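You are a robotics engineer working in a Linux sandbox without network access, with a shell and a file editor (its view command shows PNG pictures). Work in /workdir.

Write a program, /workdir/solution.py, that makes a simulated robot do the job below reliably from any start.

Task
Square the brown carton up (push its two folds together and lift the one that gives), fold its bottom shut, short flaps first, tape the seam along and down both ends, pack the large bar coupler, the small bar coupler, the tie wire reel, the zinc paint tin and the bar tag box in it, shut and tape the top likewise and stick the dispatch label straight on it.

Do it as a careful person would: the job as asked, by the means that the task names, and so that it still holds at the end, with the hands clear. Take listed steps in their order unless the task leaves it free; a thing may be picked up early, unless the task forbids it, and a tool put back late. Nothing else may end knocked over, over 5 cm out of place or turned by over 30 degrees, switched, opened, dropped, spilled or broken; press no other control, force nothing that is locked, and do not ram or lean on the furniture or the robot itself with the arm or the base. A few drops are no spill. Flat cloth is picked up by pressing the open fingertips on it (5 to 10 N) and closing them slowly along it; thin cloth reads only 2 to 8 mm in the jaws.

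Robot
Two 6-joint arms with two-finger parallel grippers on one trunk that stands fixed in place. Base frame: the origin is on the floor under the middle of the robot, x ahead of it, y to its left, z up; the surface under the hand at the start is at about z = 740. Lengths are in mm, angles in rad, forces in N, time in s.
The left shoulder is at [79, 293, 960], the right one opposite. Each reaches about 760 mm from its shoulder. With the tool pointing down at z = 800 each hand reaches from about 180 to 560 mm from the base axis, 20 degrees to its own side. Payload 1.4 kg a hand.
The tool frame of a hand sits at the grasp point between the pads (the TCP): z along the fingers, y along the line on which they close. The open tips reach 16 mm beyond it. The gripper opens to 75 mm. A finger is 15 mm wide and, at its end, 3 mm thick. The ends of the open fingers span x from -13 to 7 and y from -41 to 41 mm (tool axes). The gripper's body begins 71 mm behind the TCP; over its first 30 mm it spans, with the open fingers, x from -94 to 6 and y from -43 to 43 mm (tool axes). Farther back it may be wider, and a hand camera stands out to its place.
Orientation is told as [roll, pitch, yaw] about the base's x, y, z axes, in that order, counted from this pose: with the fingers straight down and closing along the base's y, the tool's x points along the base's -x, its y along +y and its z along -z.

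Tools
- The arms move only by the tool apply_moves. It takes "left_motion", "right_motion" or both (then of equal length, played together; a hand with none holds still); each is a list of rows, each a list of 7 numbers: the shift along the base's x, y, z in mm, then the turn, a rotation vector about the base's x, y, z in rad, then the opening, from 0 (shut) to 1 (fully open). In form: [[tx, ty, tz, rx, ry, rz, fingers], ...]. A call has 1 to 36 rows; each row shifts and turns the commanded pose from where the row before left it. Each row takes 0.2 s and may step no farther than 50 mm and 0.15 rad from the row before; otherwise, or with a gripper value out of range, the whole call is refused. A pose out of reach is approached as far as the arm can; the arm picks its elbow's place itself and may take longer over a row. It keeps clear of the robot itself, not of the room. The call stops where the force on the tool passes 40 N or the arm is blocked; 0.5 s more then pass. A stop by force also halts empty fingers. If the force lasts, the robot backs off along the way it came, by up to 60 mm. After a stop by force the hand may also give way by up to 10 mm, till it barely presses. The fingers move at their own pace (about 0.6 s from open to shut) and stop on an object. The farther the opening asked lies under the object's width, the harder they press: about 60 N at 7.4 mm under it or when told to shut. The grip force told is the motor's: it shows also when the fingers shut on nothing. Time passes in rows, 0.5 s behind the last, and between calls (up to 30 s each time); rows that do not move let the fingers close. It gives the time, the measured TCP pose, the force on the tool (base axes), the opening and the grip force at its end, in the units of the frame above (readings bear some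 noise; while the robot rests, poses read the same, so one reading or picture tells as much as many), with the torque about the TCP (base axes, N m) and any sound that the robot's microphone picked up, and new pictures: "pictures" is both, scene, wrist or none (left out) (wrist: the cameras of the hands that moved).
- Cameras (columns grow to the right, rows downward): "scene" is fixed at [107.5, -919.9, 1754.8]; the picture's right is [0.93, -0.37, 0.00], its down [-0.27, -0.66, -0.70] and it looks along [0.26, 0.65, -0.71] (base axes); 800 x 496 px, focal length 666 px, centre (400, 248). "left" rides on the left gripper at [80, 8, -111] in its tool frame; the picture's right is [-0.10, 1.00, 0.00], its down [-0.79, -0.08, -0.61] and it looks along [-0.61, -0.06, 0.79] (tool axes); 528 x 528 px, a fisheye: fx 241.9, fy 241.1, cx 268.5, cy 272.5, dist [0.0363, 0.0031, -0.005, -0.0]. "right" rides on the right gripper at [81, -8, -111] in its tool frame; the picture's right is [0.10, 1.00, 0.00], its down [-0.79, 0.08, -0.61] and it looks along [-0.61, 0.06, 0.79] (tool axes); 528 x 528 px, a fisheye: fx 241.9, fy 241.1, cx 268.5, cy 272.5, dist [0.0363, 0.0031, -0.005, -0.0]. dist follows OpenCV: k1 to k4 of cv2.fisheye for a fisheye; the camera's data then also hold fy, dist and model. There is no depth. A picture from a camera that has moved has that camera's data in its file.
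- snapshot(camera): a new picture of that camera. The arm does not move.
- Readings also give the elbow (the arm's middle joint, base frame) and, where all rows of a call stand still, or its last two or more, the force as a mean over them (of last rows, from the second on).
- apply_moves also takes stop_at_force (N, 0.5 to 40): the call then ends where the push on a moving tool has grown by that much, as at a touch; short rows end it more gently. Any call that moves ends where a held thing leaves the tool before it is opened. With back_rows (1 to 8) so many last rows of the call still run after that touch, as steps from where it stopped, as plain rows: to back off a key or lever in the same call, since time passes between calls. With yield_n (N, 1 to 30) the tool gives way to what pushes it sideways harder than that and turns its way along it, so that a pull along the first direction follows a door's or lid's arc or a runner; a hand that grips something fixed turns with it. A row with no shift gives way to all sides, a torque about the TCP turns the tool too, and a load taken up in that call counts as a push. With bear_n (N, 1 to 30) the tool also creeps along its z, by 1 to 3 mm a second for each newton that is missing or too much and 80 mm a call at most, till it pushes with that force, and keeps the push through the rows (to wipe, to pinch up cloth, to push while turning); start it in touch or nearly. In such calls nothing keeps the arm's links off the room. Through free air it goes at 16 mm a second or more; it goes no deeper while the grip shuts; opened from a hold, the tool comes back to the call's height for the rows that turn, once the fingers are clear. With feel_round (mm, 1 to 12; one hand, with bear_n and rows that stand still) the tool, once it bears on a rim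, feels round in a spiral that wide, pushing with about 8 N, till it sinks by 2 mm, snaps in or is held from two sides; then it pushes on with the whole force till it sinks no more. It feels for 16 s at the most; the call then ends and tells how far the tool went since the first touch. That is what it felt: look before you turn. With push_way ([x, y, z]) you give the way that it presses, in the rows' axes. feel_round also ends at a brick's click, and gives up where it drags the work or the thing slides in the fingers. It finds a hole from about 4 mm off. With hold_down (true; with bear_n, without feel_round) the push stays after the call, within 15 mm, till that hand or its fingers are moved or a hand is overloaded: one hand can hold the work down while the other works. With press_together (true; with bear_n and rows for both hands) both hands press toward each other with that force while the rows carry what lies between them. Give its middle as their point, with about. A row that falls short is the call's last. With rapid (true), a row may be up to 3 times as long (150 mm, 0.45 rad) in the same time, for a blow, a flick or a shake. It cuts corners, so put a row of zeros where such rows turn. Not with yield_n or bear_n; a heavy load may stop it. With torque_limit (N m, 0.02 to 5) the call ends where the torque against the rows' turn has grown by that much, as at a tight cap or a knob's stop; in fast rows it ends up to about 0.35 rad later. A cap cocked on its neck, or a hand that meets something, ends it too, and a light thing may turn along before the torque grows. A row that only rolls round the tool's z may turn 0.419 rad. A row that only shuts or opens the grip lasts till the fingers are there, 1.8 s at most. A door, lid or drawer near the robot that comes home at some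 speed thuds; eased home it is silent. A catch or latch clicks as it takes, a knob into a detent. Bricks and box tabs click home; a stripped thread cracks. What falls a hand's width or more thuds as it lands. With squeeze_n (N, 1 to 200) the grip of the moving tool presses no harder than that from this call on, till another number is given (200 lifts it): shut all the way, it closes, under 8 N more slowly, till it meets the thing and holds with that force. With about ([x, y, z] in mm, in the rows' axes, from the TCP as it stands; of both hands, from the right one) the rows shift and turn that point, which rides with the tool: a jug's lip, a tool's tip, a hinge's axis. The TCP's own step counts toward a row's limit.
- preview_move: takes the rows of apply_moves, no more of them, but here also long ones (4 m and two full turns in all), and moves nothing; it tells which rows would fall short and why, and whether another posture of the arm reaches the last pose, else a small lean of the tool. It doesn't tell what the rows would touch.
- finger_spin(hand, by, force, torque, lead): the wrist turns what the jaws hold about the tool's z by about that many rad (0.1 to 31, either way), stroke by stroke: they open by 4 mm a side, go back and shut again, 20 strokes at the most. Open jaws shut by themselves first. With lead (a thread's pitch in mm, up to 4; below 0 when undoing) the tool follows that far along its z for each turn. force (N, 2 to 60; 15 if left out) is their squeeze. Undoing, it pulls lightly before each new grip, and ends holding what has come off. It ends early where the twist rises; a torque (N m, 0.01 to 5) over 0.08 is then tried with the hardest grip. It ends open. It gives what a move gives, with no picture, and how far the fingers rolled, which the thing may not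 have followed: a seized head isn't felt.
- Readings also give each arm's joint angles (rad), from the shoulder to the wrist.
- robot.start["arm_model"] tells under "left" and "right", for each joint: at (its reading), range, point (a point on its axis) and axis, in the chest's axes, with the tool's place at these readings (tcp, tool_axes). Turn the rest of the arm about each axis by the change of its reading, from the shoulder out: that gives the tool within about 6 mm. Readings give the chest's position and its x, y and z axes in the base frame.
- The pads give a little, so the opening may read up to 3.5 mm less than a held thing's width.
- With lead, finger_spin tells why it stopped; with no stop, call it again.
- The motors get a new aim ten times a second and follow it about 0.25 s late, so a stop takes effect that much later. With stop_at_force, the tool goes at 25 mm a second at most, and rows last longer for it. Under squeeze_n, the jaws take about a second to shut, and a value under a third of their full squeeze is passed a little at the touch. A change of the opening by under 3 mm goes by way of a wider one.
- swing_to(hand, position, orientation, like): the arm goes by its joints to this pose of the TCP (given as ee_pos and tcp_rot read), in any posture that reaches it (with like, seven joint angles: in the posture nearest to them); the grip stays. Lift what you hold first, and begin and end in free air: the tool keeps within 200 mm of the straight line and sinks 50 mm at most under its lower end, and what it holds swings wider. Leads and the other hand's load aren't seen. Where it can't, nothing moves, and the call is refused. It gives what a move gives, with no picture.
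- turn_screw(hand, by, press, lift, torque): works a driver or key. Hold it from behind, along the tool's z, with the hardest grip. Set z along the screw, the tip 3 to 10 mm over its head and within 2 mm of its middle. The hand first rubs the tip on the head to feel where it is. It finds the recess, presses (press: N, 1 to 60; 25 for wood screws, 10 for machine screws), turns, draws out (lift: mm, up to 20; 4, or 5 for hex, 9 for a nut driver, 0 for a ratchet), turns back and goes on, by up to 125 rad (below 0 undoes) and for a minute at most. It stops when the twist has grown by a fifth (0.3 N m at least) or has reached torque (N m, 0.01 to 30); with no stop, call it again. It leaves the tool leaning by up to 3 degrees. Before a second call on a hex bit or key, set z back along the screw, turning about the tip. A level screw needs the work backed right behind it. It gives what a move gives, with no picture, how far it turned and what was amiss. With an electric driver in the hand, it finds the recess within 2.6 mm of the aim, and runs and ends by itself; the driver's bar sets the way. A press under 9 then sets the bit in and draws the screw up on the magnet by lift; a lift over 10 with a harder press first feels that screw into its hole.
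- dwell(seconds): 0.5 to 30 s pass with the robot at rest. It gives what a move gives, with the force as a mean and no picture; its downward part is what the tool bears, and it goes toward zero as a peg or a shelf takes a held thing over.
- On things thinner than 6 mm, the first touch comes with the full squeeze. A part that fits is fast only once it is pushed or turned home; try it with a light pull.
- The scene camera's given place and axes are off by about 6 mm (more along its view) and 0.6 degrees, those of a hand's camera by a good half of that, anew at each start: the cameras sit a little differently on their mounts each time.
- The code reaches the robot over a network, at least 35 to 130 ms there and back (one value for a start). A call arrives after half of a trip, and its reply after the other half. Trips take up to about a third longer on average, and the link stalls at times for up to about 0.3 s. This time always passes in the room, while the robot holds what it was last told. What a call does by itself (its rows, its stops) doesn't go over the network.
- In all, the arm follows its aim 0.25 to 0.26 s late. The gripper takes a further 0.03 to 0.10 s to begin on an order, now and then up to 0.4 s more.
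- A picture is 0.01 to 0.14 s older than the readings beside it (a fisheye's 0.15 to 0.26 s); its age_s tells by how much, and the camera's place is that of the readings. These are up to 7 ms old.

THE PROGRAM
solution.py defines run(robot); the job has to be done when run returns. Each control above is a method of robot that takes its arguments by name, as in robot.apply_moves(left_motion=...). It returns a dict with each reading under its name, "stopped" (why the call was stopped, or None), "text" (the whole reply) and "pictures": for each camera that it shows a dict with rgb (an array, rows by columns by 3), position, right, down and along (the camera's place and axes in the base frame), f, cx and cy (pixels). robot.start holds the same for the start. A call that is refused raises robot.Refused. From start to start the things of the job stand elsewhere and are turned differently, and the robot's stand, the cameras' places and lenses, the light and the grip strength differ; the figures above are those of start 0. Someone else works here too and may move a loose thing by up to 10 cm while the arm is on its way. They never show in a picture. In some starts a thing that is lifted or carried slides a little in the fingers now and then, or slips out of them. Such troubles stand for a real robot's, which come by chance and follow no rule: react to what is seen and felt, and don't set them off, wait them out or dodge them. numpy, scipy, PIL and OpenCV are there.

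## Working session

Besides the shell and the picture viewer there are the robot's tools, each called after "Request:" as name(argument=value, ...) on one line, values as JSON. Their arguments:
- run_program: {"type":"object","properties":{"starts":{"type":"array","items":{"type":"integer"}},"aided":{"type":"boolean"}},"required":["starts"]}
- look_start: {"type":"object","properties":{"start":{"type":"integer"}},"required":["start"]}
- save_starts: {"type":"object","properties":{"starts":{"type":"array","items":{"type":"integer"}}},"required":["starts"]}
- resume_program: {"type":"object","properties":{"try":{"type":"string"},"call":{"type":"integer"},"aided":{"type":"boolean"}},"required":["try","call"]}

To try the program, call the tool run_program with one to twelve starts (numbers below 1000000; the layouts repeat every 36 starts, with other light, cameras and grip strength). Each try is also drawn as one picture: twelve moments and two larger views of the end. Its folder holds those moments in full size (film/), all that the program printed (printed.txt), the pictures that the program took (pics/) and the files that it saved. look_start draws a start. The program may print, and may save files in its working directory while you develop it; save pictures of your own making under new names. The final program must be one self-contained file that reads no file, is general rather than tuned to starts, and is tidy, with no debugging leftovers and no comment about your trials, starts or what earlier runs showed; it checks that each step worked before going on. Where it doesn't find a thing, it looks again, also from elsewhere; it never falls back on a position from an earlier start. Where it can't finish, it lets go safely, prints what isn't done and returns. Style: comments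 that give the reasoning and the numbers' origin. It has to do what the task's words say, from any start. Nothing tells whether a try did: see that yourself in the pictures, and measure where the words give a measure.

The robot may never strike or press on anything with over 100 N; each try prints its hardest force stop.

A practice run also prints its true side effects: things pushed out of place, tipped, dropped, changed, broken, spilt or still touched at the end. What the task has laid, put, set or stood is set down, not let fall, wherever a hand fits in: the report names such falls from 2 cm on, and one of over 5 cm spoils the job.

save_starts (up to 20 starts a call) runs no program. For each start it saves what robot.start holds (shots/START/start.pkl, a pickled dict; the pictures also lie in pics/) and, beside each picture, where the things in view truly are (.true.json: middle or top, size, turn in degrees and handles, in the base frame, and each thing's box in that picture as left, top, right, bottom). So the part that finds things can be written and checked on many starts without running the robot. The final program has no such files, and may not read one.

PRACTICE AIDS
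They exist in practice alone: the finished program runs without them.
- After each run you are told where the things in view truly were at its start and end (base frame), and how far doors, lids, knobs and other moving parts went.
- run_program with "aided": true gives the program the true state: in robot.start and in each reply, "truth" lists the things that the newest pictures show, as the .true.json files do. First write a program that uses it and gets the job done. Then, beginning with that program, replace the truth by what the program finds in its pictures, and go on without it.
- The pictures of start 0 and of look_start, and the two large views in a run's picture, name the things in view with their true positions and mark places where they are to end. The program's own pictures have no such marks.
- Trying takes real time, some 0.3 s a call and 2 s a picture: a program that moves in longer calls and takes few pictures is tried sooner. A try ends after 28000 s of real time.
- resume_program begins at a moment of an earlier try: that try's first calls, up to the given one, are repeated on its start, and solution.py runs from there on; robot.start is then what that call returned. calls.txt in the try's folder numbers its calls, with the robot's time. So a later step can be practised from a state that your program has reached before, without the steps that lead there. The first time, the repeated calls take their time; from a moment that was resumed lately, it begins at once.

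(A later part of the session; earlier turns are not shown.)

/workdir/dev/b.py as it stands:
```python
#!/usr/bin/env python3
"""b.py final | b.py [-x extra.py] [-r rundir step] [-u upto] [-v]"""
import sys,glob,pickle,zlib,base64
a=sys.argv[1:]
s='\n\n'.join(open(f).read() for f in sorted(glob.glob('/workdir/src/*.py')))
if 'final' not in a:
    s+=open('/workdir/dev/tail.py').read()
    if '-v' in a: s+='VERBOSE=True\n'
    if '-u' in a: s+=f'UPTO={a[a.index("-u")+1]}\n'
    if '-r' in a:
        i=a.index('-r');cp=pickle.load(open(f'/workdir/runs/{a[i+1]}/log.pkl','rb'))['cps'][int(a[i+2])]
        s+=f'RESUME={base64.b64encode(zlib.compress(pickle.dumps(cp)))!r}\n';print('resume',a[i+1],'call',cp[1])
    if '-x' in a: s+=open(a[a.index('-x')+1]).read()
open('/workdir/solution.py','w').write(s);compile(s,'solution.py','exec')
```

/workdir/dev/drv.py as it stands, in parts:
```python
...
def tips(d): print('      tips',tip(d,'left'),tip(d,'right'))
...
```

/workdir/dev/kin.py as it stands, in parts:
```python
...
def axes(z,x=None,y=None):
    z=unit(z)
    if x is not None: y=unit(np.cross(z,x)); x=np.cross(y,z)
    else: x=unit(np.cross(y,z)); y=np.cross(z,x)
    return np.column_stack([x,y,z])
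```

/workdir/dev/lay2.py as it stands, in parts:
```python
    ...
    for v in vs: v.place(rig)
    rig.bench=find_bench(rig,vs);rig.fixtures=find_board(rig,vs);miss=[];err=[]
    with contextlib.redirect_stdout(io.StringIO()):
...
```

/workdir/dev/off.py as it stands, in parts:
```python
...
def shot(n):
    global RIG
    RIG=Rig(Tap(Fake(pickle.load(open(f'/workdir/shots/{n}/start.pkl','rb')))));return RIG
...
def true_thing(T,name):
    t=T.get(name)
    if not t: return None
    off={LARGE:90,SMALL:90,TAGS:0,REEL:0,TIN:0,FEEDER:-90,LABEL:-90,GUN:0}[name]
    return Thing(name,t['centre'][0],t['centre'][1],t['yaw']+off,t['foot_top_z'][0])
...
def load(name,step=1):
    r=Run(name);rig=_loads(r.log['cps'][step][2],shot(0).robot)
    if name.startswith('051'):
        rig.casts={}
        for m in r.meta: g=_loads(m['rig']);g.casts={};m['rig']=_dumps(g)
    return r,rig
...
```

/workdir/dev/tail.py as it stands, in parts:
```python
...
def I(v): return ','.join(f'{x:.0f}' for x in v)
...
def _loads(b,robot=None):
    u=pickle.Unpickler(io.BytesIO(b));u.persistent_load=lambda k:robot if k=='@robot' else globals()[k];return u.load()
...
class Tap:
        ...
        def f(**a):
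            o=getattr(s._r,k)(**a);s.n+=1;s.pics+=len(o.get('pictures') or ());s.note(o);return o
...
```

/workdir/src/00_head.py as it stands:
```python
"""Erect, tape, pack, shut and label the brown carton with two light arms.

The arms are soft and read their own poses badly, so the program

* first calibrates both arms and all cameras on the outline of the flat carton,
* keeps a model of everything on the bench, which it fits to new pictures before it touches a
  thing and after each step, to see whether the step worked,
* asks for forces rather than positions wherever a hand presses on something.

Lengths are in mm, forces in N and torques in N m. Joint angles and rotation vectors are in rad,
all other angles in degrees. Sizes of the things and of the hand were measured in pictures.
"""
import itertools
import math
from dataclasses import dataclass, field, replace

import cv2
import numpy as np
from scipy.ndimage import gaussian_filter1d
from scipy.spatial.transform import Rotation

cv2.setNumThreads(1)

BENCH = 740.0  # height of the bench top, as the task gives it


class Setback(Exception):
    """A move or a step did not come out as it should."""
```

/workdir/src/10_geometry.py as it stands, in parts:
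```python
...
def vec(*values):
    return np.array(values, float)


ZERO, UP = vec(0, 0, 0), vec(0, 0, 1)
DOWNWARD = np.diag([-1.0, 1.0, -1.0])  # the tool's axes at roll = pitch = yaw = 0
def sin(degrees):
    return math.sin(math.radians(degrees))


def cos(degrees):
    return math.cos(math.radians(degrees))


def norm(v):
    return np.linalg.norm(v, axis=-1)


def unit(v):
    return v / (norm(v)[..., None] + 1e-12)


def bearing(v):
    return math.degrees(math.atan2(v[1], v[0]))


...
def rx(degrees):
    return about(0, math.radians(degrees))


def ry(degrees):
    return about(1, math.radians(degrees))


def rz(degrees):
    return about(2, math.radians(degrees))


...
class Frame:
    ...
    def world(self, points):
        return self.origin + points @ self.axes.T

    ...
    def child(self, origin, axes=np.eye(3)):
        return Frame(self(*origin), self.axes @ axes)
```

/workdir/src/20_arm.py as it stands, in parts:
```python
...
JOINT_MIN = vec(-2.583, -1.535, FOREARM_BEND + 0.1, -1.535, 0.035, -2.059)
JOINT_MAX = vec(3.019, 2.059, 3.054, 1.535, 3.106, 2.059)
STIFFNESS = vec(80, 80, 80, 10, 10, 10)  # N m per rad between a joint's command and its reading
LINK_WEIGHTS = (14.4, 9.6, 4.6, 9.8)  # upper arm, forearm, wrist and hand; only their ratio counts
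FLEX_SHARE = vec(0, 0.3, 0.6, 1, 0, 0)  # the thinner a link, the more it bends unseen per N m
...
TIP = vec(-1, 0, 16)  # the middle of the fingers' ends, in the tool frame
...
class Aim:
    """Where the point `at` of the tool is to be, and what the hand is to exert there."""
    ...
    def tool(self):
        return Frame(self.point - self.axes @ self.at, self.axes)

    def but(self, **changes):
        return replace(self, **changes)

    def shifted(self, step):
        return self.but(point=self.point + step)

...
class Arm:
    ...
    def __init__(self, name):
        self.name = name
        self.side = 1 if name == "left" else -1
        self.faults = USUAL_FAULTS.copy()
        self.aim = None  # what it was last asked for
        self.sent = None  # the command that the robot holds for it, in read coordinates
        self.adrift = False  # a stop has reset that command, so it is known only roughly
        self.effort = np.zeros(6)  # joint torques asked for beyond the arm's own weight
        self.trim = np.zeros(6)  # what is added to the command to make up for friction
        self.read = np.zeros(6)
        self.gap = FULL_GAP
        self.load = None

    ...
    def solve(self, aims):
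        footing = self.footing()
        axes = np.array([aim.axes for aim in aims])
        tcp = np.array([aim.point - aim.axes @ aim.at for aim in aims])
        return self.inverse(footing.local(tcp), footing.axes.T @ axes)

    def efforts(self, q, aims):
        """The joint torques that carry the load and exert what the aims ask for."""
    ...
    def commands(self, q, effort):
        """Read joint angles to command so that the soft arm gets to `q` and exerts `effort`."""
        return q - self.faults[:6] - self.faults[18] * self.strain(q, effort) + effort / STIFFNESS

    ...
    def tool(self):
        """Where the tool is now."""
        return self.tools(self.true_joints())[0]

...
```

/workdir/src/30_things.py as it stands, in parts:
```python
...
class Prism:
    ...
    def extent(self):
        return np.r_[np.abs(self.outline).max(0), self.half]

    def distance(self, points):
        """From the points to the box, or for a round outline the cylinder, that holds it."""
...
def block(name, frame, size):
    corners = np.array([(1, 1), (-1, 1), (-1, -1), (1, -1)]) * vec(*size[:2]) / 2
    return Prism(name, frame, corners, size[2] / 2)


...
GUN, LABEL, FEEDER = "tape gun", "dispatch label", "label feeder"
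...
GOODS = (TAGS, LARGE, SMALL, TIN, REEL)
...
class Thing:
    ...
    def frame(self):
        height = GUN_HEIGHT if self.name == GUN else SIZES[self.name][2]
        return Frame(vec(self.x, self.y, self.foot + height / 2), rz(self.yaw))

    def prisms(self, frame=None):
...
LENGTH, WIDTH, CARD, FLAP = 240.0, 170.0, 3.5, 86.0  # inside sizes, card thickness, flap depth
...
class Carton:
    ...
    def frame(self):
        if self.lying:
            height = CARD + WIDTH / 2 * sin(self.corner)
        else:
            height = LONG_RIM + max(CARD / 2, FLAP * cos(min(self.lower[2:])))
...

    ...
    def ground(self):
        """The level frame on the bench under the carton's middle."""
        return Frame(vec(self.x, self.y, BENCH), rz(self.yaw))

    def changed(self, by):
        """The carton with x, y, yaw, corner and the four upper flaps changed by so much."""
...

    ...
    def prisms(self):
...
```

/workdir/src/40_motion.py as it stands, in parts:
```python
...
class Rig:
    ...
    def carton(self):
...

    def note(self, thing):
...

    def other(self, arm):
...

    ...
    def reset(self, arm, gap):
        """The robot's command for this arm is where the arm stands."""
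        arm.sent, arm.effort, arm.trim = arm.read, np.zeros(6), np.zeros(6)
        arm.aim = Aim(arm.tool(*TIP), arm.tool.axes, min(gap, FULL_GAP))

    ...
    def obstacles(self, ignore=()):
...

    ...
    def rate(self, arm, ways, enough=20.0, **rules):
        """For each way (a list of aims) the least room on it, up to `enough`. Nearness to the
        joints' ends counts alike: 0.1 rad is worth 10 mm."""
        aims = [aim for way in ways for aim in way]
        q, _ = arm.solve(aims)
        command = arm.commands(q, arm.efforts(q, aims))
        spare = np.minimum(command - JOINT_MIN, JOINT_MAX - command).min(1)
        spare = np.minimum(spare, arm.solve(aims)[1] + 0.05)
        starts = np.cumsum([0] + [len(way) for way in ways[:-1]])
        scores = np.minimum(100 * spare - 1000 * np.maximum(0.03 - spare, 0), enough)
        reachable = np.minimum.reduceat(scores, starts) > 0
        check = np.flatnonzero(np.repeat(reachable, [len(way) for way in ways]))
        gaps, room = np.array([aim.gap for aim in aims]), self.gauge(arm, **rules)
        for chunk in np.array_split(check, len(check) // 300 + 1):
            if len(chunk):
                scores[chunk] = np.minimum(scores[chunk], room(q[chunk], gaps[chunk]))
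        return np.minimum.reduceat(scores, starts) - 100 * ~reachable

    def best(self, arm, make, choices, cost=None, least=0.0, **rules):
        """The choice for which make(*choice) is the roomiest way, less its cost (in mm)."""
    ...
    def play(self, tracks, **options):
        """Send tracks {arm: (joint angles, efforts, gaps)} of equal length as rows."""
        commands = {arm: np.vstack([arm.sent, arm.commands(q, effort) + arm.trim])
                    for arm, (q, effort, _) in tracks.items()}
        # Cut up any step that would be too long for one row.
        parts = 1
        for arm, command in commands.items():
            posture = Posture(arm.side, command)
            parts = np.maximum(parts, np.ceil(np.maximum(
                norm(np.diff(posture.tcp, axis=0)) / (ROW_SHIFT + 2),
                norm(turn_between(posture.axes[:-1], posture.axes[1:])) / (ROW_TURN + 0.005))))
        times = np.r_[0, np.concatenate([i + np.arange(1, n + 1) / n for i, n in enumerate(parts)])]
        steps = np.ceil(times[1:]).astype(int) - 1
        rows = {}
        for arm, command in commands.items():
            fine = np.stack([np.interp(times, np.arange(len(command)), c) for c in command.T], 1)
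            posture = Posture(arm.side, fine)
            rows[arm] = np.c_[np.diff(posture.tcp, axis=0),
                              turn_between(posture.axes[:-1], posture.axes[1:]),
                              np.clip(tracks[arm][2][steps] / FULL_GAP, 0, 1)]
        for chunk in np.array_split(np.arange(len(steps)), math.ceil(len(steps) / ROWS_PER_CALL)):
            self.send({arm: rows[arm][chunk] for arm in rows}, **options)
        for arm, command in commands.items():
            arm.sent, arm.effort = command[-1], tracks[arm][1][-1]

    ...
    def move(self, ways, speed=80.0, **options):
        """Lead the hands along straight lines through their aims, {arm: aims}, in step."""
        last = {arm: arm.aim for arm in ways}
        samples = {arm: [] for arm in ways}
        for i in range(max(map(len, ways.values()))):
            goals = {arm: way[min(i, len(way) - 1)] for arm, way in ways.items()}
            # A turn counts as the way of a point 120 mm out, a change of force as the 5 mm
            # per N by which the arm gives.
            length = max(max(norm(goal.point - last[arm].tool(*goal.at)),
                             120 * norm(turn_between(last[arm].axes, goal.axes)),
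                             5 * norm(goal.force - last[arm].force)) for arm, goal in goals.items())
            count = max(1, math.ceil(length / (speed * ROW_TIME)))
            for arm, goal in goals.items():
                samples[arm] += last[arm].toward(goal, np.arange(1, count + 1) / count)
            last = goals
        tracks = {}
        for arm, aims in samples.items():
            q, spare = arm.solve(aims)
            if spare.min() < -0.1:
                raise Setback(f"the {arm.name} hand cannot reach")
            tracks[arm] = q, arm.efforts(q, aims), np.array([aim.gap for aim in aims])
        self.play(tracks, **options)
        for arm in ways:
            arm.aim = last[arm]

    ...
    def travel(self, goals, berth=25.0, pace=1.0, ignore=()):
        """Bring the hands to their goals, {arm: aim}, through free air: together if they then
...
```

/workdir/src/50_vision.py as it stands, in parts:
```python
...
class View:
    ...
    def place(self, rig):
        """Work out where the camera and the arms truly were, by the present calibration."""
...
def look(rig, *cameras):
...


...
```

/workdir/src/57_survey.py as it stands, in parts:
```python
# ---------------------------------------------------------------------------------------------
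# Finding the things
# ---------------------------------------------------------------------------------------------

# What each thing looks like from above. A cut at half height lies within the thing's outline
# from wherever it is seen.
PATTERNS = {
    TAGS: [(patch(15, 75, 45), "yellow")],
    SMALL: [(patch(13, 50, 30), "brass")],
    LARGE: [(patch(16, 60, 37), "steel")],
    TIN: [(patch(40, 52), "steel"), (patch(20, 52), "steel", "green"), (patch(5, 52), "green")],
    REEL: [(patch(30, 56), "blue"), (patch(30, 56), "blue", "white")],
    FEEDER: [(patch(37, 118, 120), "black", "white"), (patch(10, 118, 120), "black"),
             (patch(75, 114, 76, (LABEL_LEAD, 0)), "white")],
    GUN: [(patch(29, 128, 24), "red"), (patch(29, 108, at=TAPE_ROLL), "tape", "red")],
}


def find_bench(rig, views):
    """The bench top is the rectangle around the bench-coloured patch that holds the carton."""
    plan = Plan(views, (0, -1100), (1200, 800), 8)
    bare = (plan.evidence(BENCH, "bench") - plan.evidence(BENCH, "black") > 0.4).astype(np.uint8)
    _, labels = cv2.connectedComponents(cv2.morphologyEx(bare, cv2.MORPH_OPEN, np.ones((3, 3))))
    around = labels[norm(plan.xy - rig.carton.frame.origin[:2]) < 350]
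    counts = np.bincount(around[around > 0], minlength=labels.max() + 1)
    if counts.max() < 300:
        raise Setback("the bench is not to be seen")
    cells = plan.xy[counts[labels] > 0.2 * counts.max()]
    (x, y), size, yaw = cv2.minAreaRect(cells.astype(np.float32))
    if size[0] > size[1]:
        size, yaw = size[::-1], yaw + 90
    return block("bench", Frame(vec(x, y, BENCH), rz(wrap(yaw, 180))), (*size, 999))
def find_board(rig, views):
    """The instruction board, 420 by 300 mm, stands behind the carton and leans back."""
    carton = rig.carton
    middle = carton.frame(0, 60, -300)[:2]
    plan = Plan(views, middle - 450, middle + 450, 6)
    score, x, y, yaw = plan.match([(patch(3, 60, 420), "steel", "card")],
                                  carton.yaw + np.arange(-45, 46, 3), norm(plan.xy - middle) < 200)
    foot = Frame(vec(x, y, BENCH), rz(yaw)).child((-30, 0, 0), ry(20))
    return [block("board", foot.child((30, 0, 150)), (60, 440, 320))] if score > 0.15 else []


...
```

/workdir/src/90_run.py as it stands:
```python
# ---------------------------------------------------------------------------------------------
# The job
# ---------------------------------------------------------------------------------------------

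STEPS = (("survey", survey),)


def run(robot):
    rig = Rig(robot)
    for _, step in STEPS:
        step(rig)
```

```bash
cd /workdir; python3 - <<'E'
s=open('src/57_survey.py').read()
s=s.replace("middle + 450, 6)","middle + 450, 6, carton.prisms())").replace('''420), "steel", "card")]''','''420), "steel")]''')
open('src/57_survey.py','w').write(s)
open('src/60_square.py','w').write('''# ---------------------------------------------------------------------------------------------
# Squaring the carton up
# ---------------------------------------------------------------------------------------------

def line_up(rig, relook, way, choices, arms, cost=None, **rules):
    """Bring the hands to the beginning of the best way(arm, *choice) and look from there. It
    returns each arm's choice, once the thing that relook(views) finds has stayed in its place."""
    choices = list(choices)
    for _ in range(4):
        chosen = {arm: rig.best(arm, partial(way, arm), choices, cost, **rules) for arm in arms}
        rig.travel({arm: way(arm, *chosen[arm])[0] for arm in arms})
        relook(look(rig, *[arm.name for arm in arms]))
        if all(norm(way(arm, *chosen[arm])[0].point - arm.aim.point) < 12 for arm in arms):
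            return chosen
    raise Setback("the thing does not stay in its place")


def at_fold(carton, arm, along, pitch, corner=None, raised=0.0, push=0.0):
    """The shut fingertips in the groove of the left or the right fold of the lying carton.

    Between the two folds lies a crease that stays on the bench. The right fold rises about it
    as the corner opens; the left one can be `raised` about it."""
    corner = carton.corner if corner is None else corner
    crease = carton.ground.child((along, WIDTH / 2 * cos(carton.corner) - LENGTH / 2, 0))
    left = crease(0, LENGTH * cos(raised) - 1, LENGTH * sin(raised))
    right = crease(0, 3 - WIDTH * cos(corner), CARD + WIDTH * sin(corner))
    # Leaning by 33 degrees, the fingers meet the card with the very edge of their tips.
    lean = -33 - 0.6 * raised if arm.side > 0 else 33 + 0.1 * corner
    return Aim(left if arm.side > 0 else right, crease.axes @ rx(lean) @ ry(-pitch) @ DOWNWARD,
               force=arm.side * push * unit(right - left))
''')
E
sed -i 's/^from dataclasses import dataclass, field, replace/&\nfrom functools import partial/' src/00_head.py
python3 dev/lay2.py | awk '{print $1,$10}' | tr '\n' ' '
cat >> dev/off.py <<'E'
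def layout(n):
    rig=shot(n);rig.things,rig.bench,rig.fixtures=_loads(pickle.load(open('/workdir/tmp/lay2.pkl','rb'))[n]);return rig
E
cat > tmp/t4.py <<'E'
exec(open('/workdir/dev/off.py').read())
for n in range(36):
    rig=layout(n);c=rig.carton;out=[]
    for arm in rig.arms:
        def way(along,pitch):
            a=at_fold(c,arm,along,pitch);o=c.ground.axes[:,1]*arm.side
            w=[a.shifted(10*o+60*UP),a.shifted(10*o),at_fold(c,arm,along,pitch,push=14),at_fold(c,arm,along,pitch,45,push=6),at_fold(c,arm,along,pitch,90,push=4)]
            return w+[at_fold(c,arm,along,pitch,90,r,2) for r in(25,50)]
        ch=list(itertools.product((-36,-18,0,18,36),(0,10,20,30,40)))
        s=rig.rate(arm,[way(*x) for x in ch],ignore=('carton',),touch=('bench',),beside=False).reshape(5,5)
        out.append(I(s.max(0))+' @'+str(ch[s.argmax()]))
    print(n,out)
E
python3 tmp/t4.py
```

```text
0 653,-202,5 1 702,-347,6 2 674,-240,-3 3 629,-136,-11 4 880,-200,0 5 668,-240,-3 6 787,-126,-1 7 865,-325,-2 8 302,-575,-47 9 756,-200,4 10 680,-198,0 11 679,-12,1 12 748,-234,1 13 778,-100,1 14 631,-136,1 15 939,-267,-2 16 786,-248,0 17 871,-137,3 18 378,-590,-45 19 752,-20,-6 20 762,-31,-5 21 724,-242,0 22 706,-152,-3 23 810,-228,-3 24 754,-256,9 25 888,-254,0 26 735,-248,-4 27 855,187,-45 28 936,-290,0 29 768,-144,-2 30 862,-330,-11 31 860,-16,10 32 591,-113,8 33 729,-73,1 34 886,-128,0 35 660,-56,-12 0 ['10,12,14,13,10 @(-18, 20)', '0,12,20,20,19 @(-36, 20)']
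1 ['-3,-0,1,1,2 @(0, 40)', '4,13,20,18,19 @(-36, 20)']
2 ['7,9,15,13,5 @(-36, 20)', '3,12,20,20,19 @(-36, 20)']
3 ['-316,-23,-17,-15,-16 @(-36, 30)', '-28,-43,-53,-144,-368 @(36, 0)']
4 ['-5,2,11,13,10 @(-36, 30)', '4,13,20,20,19 @(-36, 20)']
5 ['-5,-2,2,1,1 @(-36, 20)', '4,12,20,20,19 @(-36, 20)']
6 ['18,17,15,13,10 @(-36, 0)', '-1114,-686,-286,-6,-7 @(-36, 30)']
7 ['16,17,15,13,10 @(-18, 10)', '17,20,20,20,19 @(-36, 10)']
8 ['-1483,-997,-547,-25,-25 @(-36, 30)', '12,20,20,18,-12 @(18, 10)']
9 ['18,17,15,13,10 @(-36, 0)', '-1035,-686,-315,15,19 @(-36, 40)']
10 ['-1,6,14,13,10 @(-36, 20)', '4,15,20,20,19 @(-36, 20)']
11 ['9,14,14,8,1 @(36, 20)', '20,20,20,20,19 @(-36, 10)']
12 ['18,17,15,13,10 @(-18, 0)', '-1664,-1381,-1079,-755,-426 @(-36, 40)']
13 ['7,6,6,7,9 @(-36, 40)', '20,20,20,20,19 @(-36, 0)']
14 ['18,17,15,13,10 @(-36, 0)', '17,20,20,20,19 @(-36, 10)']
15 ['12,17,15,13,10 @(-36, 10)', '16,20,20,20,19 @(-36, 10)']
16 ['-1,7,15,13,10 @(-36, 20)', '-395,18,20,20,19 @(-36, 20)']
17 ['-4,1,3,-2,2 @(18, 20)', '20,20,20,20,19 @(-36, 0)']
18 ['-665,-262,15,13,10 @(-36, 20)', '3,3,-6,-30,-44 @(-18, 0)']
19 ['4,12,10,8,10 @(-18, 10)', '-604,-14,-10,-8,-4 @(-36, 40)']
20 ['18,17,15,13,10 @(0, 0)', '-935,-534,-10,-5,-8 @(18, 30)']
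21 ['18,17,15,13,10 @(0, 0)', '4,12,20,20,19 @(-36, 20)']
22 ['17,17,15,10,3 @(-36, 10)', '20,20,20,20,19 @(-36, 0)']
23 ['-27,-17,-12,-2,-13 @(-36, 30)', '20,20,20,20,19 @(-18, 0)']
24 ['13,7,7,13,10 @(-36, 30)', '-1114,-742,-399,-8,-7 @(-36, 40)']
25 ['-3,-1,5,6,-3 @(-36, 30)', '20,20,20,20,19 @(-36, 0)']
26 ['18,17,15,13,10 @(36, 0)', '-1521,-1212,-882,-527,-249 @(-36, 40)']
27 ['-1,1,5,9,10 @(-36, 40)', '1,10,20,20,19 @(-36, 20)']
28 ['-2,8,15,13,10 @(-36, 20)', '-395,13,20,20,19 @(-36, 20)']
29 ['18,17,15,13,10 @(-36, 0)', '-2251,-1849,-1415,-1041,-694 @(-36, 40)']
30 ['18,17,15,13,10 @(-36, 0)', '-154,19,20,20,19 @(-36, 20)']
31 ['-4,1,5,8,10 @(-36, 40)', '-841,-383,-7,-2,-2 @(36, 40)']
32 ['1,-12,-22,-28,-29 @(36, 0)', '-592,-190,11,-1,3 @(18, 20)']
33 ['12,16,15,8,-0 @(18, 10)', '20,20,20,20,19 @(-36, 0)']
34 ['12,6,5,8,8 @(36, 0)', '5,19,20,20,19 @(-36, 20)']
35 ['-1,3,9,13,10 @(-36, 30)', '-5,3,12,20,19 @(-36, 30)']
```

```bash
cd /workdir; cat > tmp/t5.py <<'E'
import pickle,numpy as np
np.set_printoptions(precision=2,suppress=True,linewidth=200)
for n in range(4):
    F=pickle.load(open(f'/workdir/runs/051_start{n}/log.pkl','rb'))['fric']
    for h in('left','right'):
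        E=np.degrees([f[3]-f[2][-1] for f in F if f[0]==h]);V=np.degrees([f[2][-1]-f[2][-3] for f in F if f[0]==h]);o=[]
        for j in range(6):
            A=np.c_[np.ones(len(E)),np.sign(V[:,j])];c=np.linalg.lstsq(A,E[:,j],rcond=None)[0];o.append([*c,(E[:,j]-A@c).std()])
        print(n,h[0],*np.array(o).T)
E
python3 tmp/t5.py
```

```text
0 l [-0.03 -0.1   0.08  0.01 -0.02 -0.06] [-0.21 -0.35 -0.25 -0.26 -0.24 -0.1 ] [0.14 0.22 0.24 0.23 0.22 0.25]
0 r [-0.08 -0.05  0.06 -0.14 -0.01 -0.12] [-0.12 -0.18 -0.24 -0.12 -0.26 -0.13] [0.23 0.18 0.18 0.29 0.2  0.26]
1 l [ 0.14 -0.   -0.07  0.04  0.08  0.16] [-0.25 -0.26 -0.12 -0.14 -0.32 -0.2 ] [0.26 0.23 0.28 0.33 0.3  0.32]
1 r [ 0.02  0.07 -0.03 -0.06 -0.07 -0.02] [-0.21 -0.24 -0.22 -0.29 -0.27 -0.3 ] [0.27 0.19 0.11 0.21 0.25 0.34]
2 l [-0.02  0.04 -0.06 -0.01  0.04 -0.03] [-0.2  -0.32 -0.28 -0.33 -0.28 -0.21] [0.12 0.15 0.23 0.4  0.15 0.22]
2 r [ 0.04 -0.21  0.18 -0.22 -0.05  0.11] [-0.22 -0.16 -0.28 -0.13 -0.19 -0.13] [0.15 0.21 0.27 0.32 0.18 0.3 ]
3 l [-0.08 -0.04  0.16 -0.14 -0.09  0.02] [-0.21 -0.29 -0.33 -0.09 -0.3  -0.32] [0.29 0.35 0.6  0.58 0.24 0.45]
3 r [ 0.09 -0.03  0.07 -0.05  0.08  0.14] [-0.14 -0.3  -0.28 -0.31 -0.1  -0.11] [0.21 0.23 0.21 0.23 0.23 0.3 ]
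```

```bash
cd /workdir; python3 - <<'E'
s=open('src/20_arm.py').read()
s=s.replace('''LINK_WEIGHTS =''','''DRAG = 0.0045  # rad by which friction keeps a moving joint behind its command
LINK_WEIGHTS =''')
s=s.replace('''        self.trim = np.zeros(6)  # what is added to the command to make up for friction
''','''        self.lead = np.zeros(6)  # what is added to the command against the expected friction
        self.trim = np.zeros(6)  # and what is added because the readings showed it missing
''')
open('src/20_arm.py','w').write(s)
s=open('src/40_motion.py').read()
s=s.replace("arm.sent, arm.effort, arm.trim = arm.read, np.zeros(6), np.zeros(6)","arm.sent = arm.read\n        arm.effort = arm.lead = arm.trim = np.zeros(6)")
s=s.replace('''        commands = {arm: np.vstack([arm.sent, arm.commands(q, effort) + arm.trim])
                    for arm, (q, effort, _) in tracks.items()}
''','''        commands = {}
        for arm, (q, effort, _) in tracks.items():
            command = arm.commands(q, effort) + arm.trim
            for row, step in zip(command, np.diff(q, axis=0, prepend=arm.solve([arm.aim])[0])):
                arm.lead = np.clip(arm.lead + 1.5 * step, -DRAG, DRAG)
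                row += arm.lead
            commands[arm] = np.vstack([arm.sent, command])
''')
open('src/40_motion.py','w').write(s)

s=open('src/60_square.py').read()
s+='''

FOLD_CHOICES = list(itertools.product((-36, -18, 0, 18, 36), (0, 5, 10, 15, 20, 28)))
AT_CARTON = {"ignore": ("carton",), "touch": ("bench",), "beside": False}


def squaring_way(carton, arm, along, pitch):
    """The poses of squaring in outline, to judge the room by."""
    hold = partial(at_fold, carton, arm, along, pitch)
    beside = hold().shifted(carton.ground.axes @ vec(0, 11 * arm.side, 0))
    return [beside.shifted(55 * UP), beside, hold(push=15), hold(45, push=6), hold(90, 0, 5),
            hold(90, 50, 2)]


def squaring_room(rig, carton, arm, ignore=()):
    ways = [squaring_way(carton, arm, along, pitch) for along, pitch in FOLD_CHOICES
            if pitch in (10, 20)]
    return rig.rate(arm, ways, **{**AT_CARTON, "ignore": ("carton", *ignore)}).max()


def room_around(rig, carton, ignore=()):
    """How far the carton keeps from the other things."""
    spots = np.array(list(itertools.product((0,), np.linspace(-1, 1, 7), np.linspace(-1, 1, 4))))
    points = np.vstack([prism.frame.world(spots * prism.extent) for prism in carton.prisms()])
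    return min(shape.distance(points).min() for shape in rig.obstacles(("carton", *ignore)))


def slide_flat(rig):
    """If the hands cannot get at both folds, take the flat carton by its side edges and slide it
    to the nearest place where they can. It returns whether that was needed."""
    def workable(carton, room):
        return all(squaring_room(rig, carton, arm, GOODS) > room for arm in rig.arms[::-1])

    def on_the_way(change, share):
        return rig.carton.changed(share * np.r_[change, [0] * 5])

    if workable(rig.carton, 8):
        return False
    changes = sorted(itertools.product(range(-120, 181, 20), range(-60, 181, 15), range(-40, 56, 5)),
                     key=lambda change: norm(change * vec(1, 1, 2)))
    tight = min(room_around(rig, rig.carton), 12) - 4
    change = next((change for change in changes
                   if abs(on_the_way(change, 1).yaw) < 25
                   and rig.bench.distance(on_the_way(change, 1).ground.origin) < -110
                   and all(room_around(rig, on_the_way(change, s)) > tight for s in (1, 0.6, 0.3))
                   and workable(on_the_way(change, 1), 14)), None)
    if change is None:
        raise Setback("there is no place where both hands reach the folds")
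    goal = on_the_way(change, 1)

    def hold(carton, arm, along, pitch, out=0):
        return Aim(carton.ground(along, arm.side * ((LENGTH + WIDTH) / 2 + out), 2 + pitch / 12),
                   carton.ground.axes @ rx(-20 * arm.side) @ ry(-pitch) @ DOWNWARD)

    def way(arm, *choice):
        beside = hold(rig.carton, arm, *choice, 10)
        return [beside.shifted(60 * UP), beside, hold(goal, arm, *choice, 8)]

    chosen = line_up(rig, partial(locate_carton, rig), way,
                     itertools.product(range(-120, 121, 20), (0, 15, 30, 40)), rig.arms,
                     lambda along, pitch: abs(along) / 12 + pitch / 10, **AT_CARTON)
    rig.move({arm: way(arm, *chosen[arm])[:2] for arm in rig.arms})
    ways = {arm: [] for arm in rig.arms}
    change = goal.x - rig.carton.x, goal.y - rig.carton.y, goal.yaw - rig.carton.yaw
    # 4 N hold it well, and are less than half of what would make it buckle.
    for share, push in ((0, 0), (0, 4), (0.5, 4), (1, 4), (1, 0)):
        aims = {arm: hold(on_the_way(change, share), arm, *chosen[arm]) for arm in rig.arms}
        for arm, aim in aims.items():
            ways[arm].append(aim.but(force=push * unit(aims[rig.other(arm)].point - aim.point)))
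    rig.move(ways, 45)
    rig.note(goal)
    rig.move({arm: way(arm, *chosen[arm])[1::-1] for arm in rig.arms})
    locate_carton(rig, look(rig, "left", "right"))
    return True


def unfold(rig, hold, height):
    """Push the folds of the flat carton together and lift the right one until it gives.
    The folds are 7 mm thick, so the tips take their heights from a touch of the bench."""
    left, right = rig.arms
    outward = {arm: rig.carton.ground.axes[:, 1] * arm.side for arm in rig.arms}

    def level(arm, out, z, force=ZERO):
        return hold[arm]().but(point=vec(*(hold[arm]().point + out * outward[arm])[:2], z),
                               force=force)

    rig.move({arm: [level(arm, 11, BENCH + 55), level(arm, 11, BENCH + 8)] for arm in rig.arms})
    rig.move({arm: [level(arm, 11, BENCH + 2), level(arm, 11, BENCH + 2, -3 * UP)]
              for arm in rig.arms}, 25)
    floor = {arm: arm.tool(*TIP)[2] for arm in rig.arms}
    z = floor[right] + height
    for out in (11, 8, 5):
        rig.move({left: [level(left, out - 2, floor[left], -UP)], right: [level(right, out, z)]}, 25)
        z += floor[right] + height - right.tool(*TIP)[2]
    for push, lift in ((3, 0), (6, 0), (6, 25), (9, 25), (12, 25), (15, 25), (18, 25), (21, 25)):
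        rig.move({left: [level(left, 0, floor[left], -push * outward[left] - 3 * UP)] * 4,
                  right: [level(right, 0, z + lift,
                                -push * outward[right] + (lift > 0) * (0.5 - 0.075 * push) * UP)]},
                 25)
        if -right.lag @ outward[right] - left.lag @ outward[left] > 25:
            raise Setback("a fingertip slipped off its fold")
        if right.tool(*TIP)[2] > floor[right] + height + 16:
            return 11
    raise Setback("the fold does not give")


def square_up(rig):
    """Open the flat carton, and bend its corners past square so that they stay near it."""
    for _ in range(3):
        if rig.carton.corner > 8 or not slide_flat(rig):
            break
    loose = (0 if rig.carton.corner < 8 else 10, 0, 0, 0, 0)
    chosen = line_up(rig, lambda views: locate_carton(rig, views, loose),
                     lambda arm, *choice: squaring_way(rig.carton, arm, *choice), FOLD_CHOICES,
                     rig.arms, lambda along, pitch: abs(along + 10) / 15 + abs(pitch - 8) / 1.5,
                     **AT_CARTON)
    carton = rig.carton
    hold = {arm: partial(at_fold, carton, arm, *chosen[arm]) for arm in rig.arms}
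    corner = unfold(rig, hold, 7.5)
    corners = np.linspace(corner, 90, 12)[1:]
    rig.move({arm: [hold[arm](c, 0, np.interp(c, (11, 20, 35, 70), (11, 8, 6, 4))) for c in corners]
              for arm in rig.arms}, 45)
    # Let go now, the corners would spring back to 27 degrees; bent to their end at 135 they rest
    # near 80. Raising the left fold does that without the carton leaning over the things.
    angles = [*np.linspace(0, 50, 11), *np.linspace(45, 1, 8)]
    inward = -carton.ground.axes[:, 1]
    rig.move({rig.right: [hold[rig.right](90).but(force=-5 * UP)],
              rig.left: [hold[rig.left](90, a).but(force=(2.5 - a / 50) * inward
                                                   + (0 < i < 11) * (1.5 - a / 100) * UP)
                         for i, a in enumerate(angles)]}, 75)
    fold = hold[rig.right](78)
    rig.move({rig.left: [hold[rig.left]().shifted(35 * UP - 12 * inward)],
              rig.right: [fold.but(force=-0.5 * UP), fold.shifted(20 * UP + 30 * inward),
                          fold.shifted(30 * UP + 60 * inward)]}, 45)
    middle = carton.ground(0, WIDTH / 2 * (cos(carton.corner) - cos(79)), 0)
    rig.note(replace(carton, x=middle[0], y=middle[1], corner=79))
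    locate_carton(rig, look(rig, "scene", "left", "right"), (15, 0, 0, 0, 0))
    if rig.carton.corner < 68:
        raise Setback(f"the corners sprang back to {rig.carton.corner:.0f} degrees")
'''
open('src/60_square.py','w').write(s)
s=open('dev/lay2.py').read()
s=s.replace("rig.fixtures=find_board(rig,vs);","b=rig.bench;rig.fixtures=[block('board',b.frame.child((450-b.extent[0],b.extent[1]-620,0),ry(20)).child((30,0,150)),(60,440,320))] if n else find_board(rig,vs);")
s=s.replace("    L[n]=","    if FEEDER not in rig.things and LABEL in T: l=true_thing(T,LABEL);rig.note(Thing(FEEDER,*l.frame(-26,0,0)[:2],l.yaw))\n    rig.note(Thing(GUN,*b.frame(145-b.extent[0],b.extent[1]-981,0)[:2],10+bearing(b.frame.axes[:,0]))) if not g else 0\n    L[n]=")
open('dev/lay2.py','w').write(s)
E
sed -i 's/("survey", survey),/("survey", survey), ("square", square_up),/' src/90_run.py
python3 dev/lay2.py >/dev/null
cat > dev/dry.py <<'E'
# dry run of the steps on the stored layouts, perception stubbed out:  dry.py first last layouts...
exec(open('/workdir/dev/off.py').read())
look=lambda rig,*c:[]
def locate_carton(rig,views,hinges=None,*g): return rig.note(g[0]) if g else rig.carton
def locate(rig,name,*a,**k): return rig.things[name]
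def unfold(rig,hold,h):
    rig.move({a:[hold[a](11,0,11)] for a in rig.arms});return 11
if os.path.exists('/workdir/dev/stubs.py'): exec(open('/workdir/dev/stubs.py').read())
if __name__=='__main__':
  for n in [int(a) for a in sys.argv[3:]] or range(36):
    rig=layout(n);o=[];t0=time.time()
    for name,step in STEPS[int(sys.argv[1]):int(sys.argv[2])+1]:
        try: step(rig);c=rig.carton;o.append(f"{rig.robot.last['time_s']:.0f}s")
        except Setback as e: o.append(f"{name} FAILS {e} "+' '.join(f'{x.name}:{x.lineno}' for x in traceback.extract_tb(e.__traceback__)[1:4]));break
    c=rig.carton;print(n,*o,I([c.x,c.y,c.yaw]),'cpu %.0f'%(time.time()-t0),flush=True)
E
python3 dev/dry.py 1 1
```

```text
0 23s 413,-139,5 cpu 0
1 23s 360,-161,0 cpu 0
2 24s 410,-161,0 cpu 0
3 32s 380,-58,-17 cpu 0
4 24s 460,-161,0 cpu 0
5 24s 410,-161,0 cpu 0
6 33s 469,-72,8 cpu 1
7 24s 413,-209,-8 cpu 0
8 square FAILS there is no place where both hands reach the folds square_up:140 slide_flat:78 184,-435,-53 cpu 6
9 32s 446,-169,14 cpu 0
10 23s 410,-111,0 cpu 0
11 23s 361,-50,1 cpu 0
12 square FAILS the right hand has no room (-9 mm at best) square_up:140 slide_flat:89 line_up:10 461,-284,31 cpu 1
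13 23s 515,-40,-11 cpu 0
14 23s 373,-56,-2 cpu 0
15 24s 490,-149,-5 cpu 0
16 24s 510,-161,0 cpu 0
17 23s 415,-54,0 cpu 0
18 34s 222,-317,-20 cpu 0
19 33s 439,-108,5 cpu 1
20 square FAILS the right hand cannot reach square_up:162 _move2:39 move:206 451,-63,21 cpu 1
21 23s 460,-161,0 cpu 0
22 23s 390,-144,-6 cpu 0
23 31s 426,-106,-13 cpu 1
24 33s 450,-155,6 cpu 1
25 23s 456,-165,-18 cpu 0
26 square FAILS the right hand has no room (-1 mm at best) square_up:140 slide_flat:89 line_up:10 466,-262,29 cpu 1
27 23s 510,-11,0 cpu 0
28 24s 510,-161,0 cpu 0
29 square FAILS the right hand has no room (-3 mm at best) square_up:140 slide_flat:89 line_up:10 561,-289,22 cpu 1
30 24s 442,-209,-2 cpu 0
31 square FAILS the left hand has no room (-8 mm at best) square_up:143 line_up:10 best:136 534,-46,11 cpu 1
32 32s 386,-60,22 cpu 0
33 23s 329,-83,7 cpu 0
34 24s 460,-11,0 cpu 0
35 23s 450,-18,6 cpu 0
```

```bash
cd /workdir; python3 - <<'E'
s=open('src/40_motion.py').read()
s=s.replace('''        q, _ = arm.solve(aims)
        command = arm.commands(q, arm.efforts(q, aims))
        spare = np.minimum(command - JOINT_MIN, JOINT_MAX - command).min(1)
        spare = np.minimum(spare, arm.solve(aims)[1] + 0.05)
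''','''        q, spare = arm.solve(aims)
        command = arm.commands(q, arm.efforts(q, aims))
        # Near full stretch a radian of the elbow is worth few millimetres.
        spare = np.minimum(spare + 0.05, np.minimum((command - JOINT_MIN) * vec(1, 1, 0.4, 1, 1, 1),
                                                    JOINT_MAX - command).min(1))
''')
open('src/40_motion.py','w').write(s)
s=open('src/60_square.py').read()
s=s.replace('''    def hold(carton, arm, along, pitch, out=0):
        return Aim(carton.ground(along, arm.side * ((LENGTH + WIDTH) / 2 + out), 2 + pitch / 12),
                   carton.ground.axes @ rx(-20 * arm.side) @ ry(-pitch) @ DOWNWARD)
''','''    def hold(carton, arm, along, pitch, roll, out=0):
        return Aim(carton.ground(along, arm.side * ((LENGTH + WIDTH) / 2 + 2 + out), 4),
                   carton.ground.axes @ rx(-15 * arm.side) @ ry(-pitch) @ DOWNWARD
                   @ rz(-arm.side * roll))
''')
s=s.replace('''(0, 15, 30, 40)), rig.arms,
                     lambda along, pitch: abs(along) / 12 + pitch / 10, **AT_CARTON)''','''(0, 15, 30, 45), (0, 45, 90)),
                     rig.arms, lambda along, pitch, roll: abs(along) / 12 + (pitch + roll) / 20,
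                     **AT_CARTON)''')
s=s.replace("hold(90, 50, 2)]","hold(90, 50, 2), hold(78).shifted(carton.ground.axes @ vec(0, 60 * arm.side, 30))][:7 - (arm.side > 0)]")
open('src/60_square.py','w').write(s)
E
python3 dev/dry.py 1 1 3 6 9 12 18 19 20 24 26 29 31 32 16; python3 dev/b.py -v
```

```text
3 33s 380,-58,-17 cpu 0
6 33s 469,-72,8 cpu 1
9 32s 451,-168,9 cpu 1
12 square FAILS the right hand has no room (-10 mm at best) square_up:142 slide_flat:90 line_up:10 461,-284,31 cpu 1
18 square FAILS there is no place where both hands reach the folds square_up:142 slide_flat:78 199,-382,-45 cpu 8
19 33s 439,-108,5 cpu 1
20 33s 427,1,21 cpu 1
24 33s 450,-155,6 cpu 1
26 35s 441,-178,4 cpu 2
29 square FAILS the right hand has no room (-3 mm at best) square_up:142 slide_flat:90 line_up:10 561,-289,22 cpu 3
31 square FAILS the left hand has no room (-10 mm at best) square_up:145 line_up:10 best:137 514,-61,1 cpu 2
32 32s 386,-60,22 cpu 0
16 24s 510,-161,0 cpu 0
```

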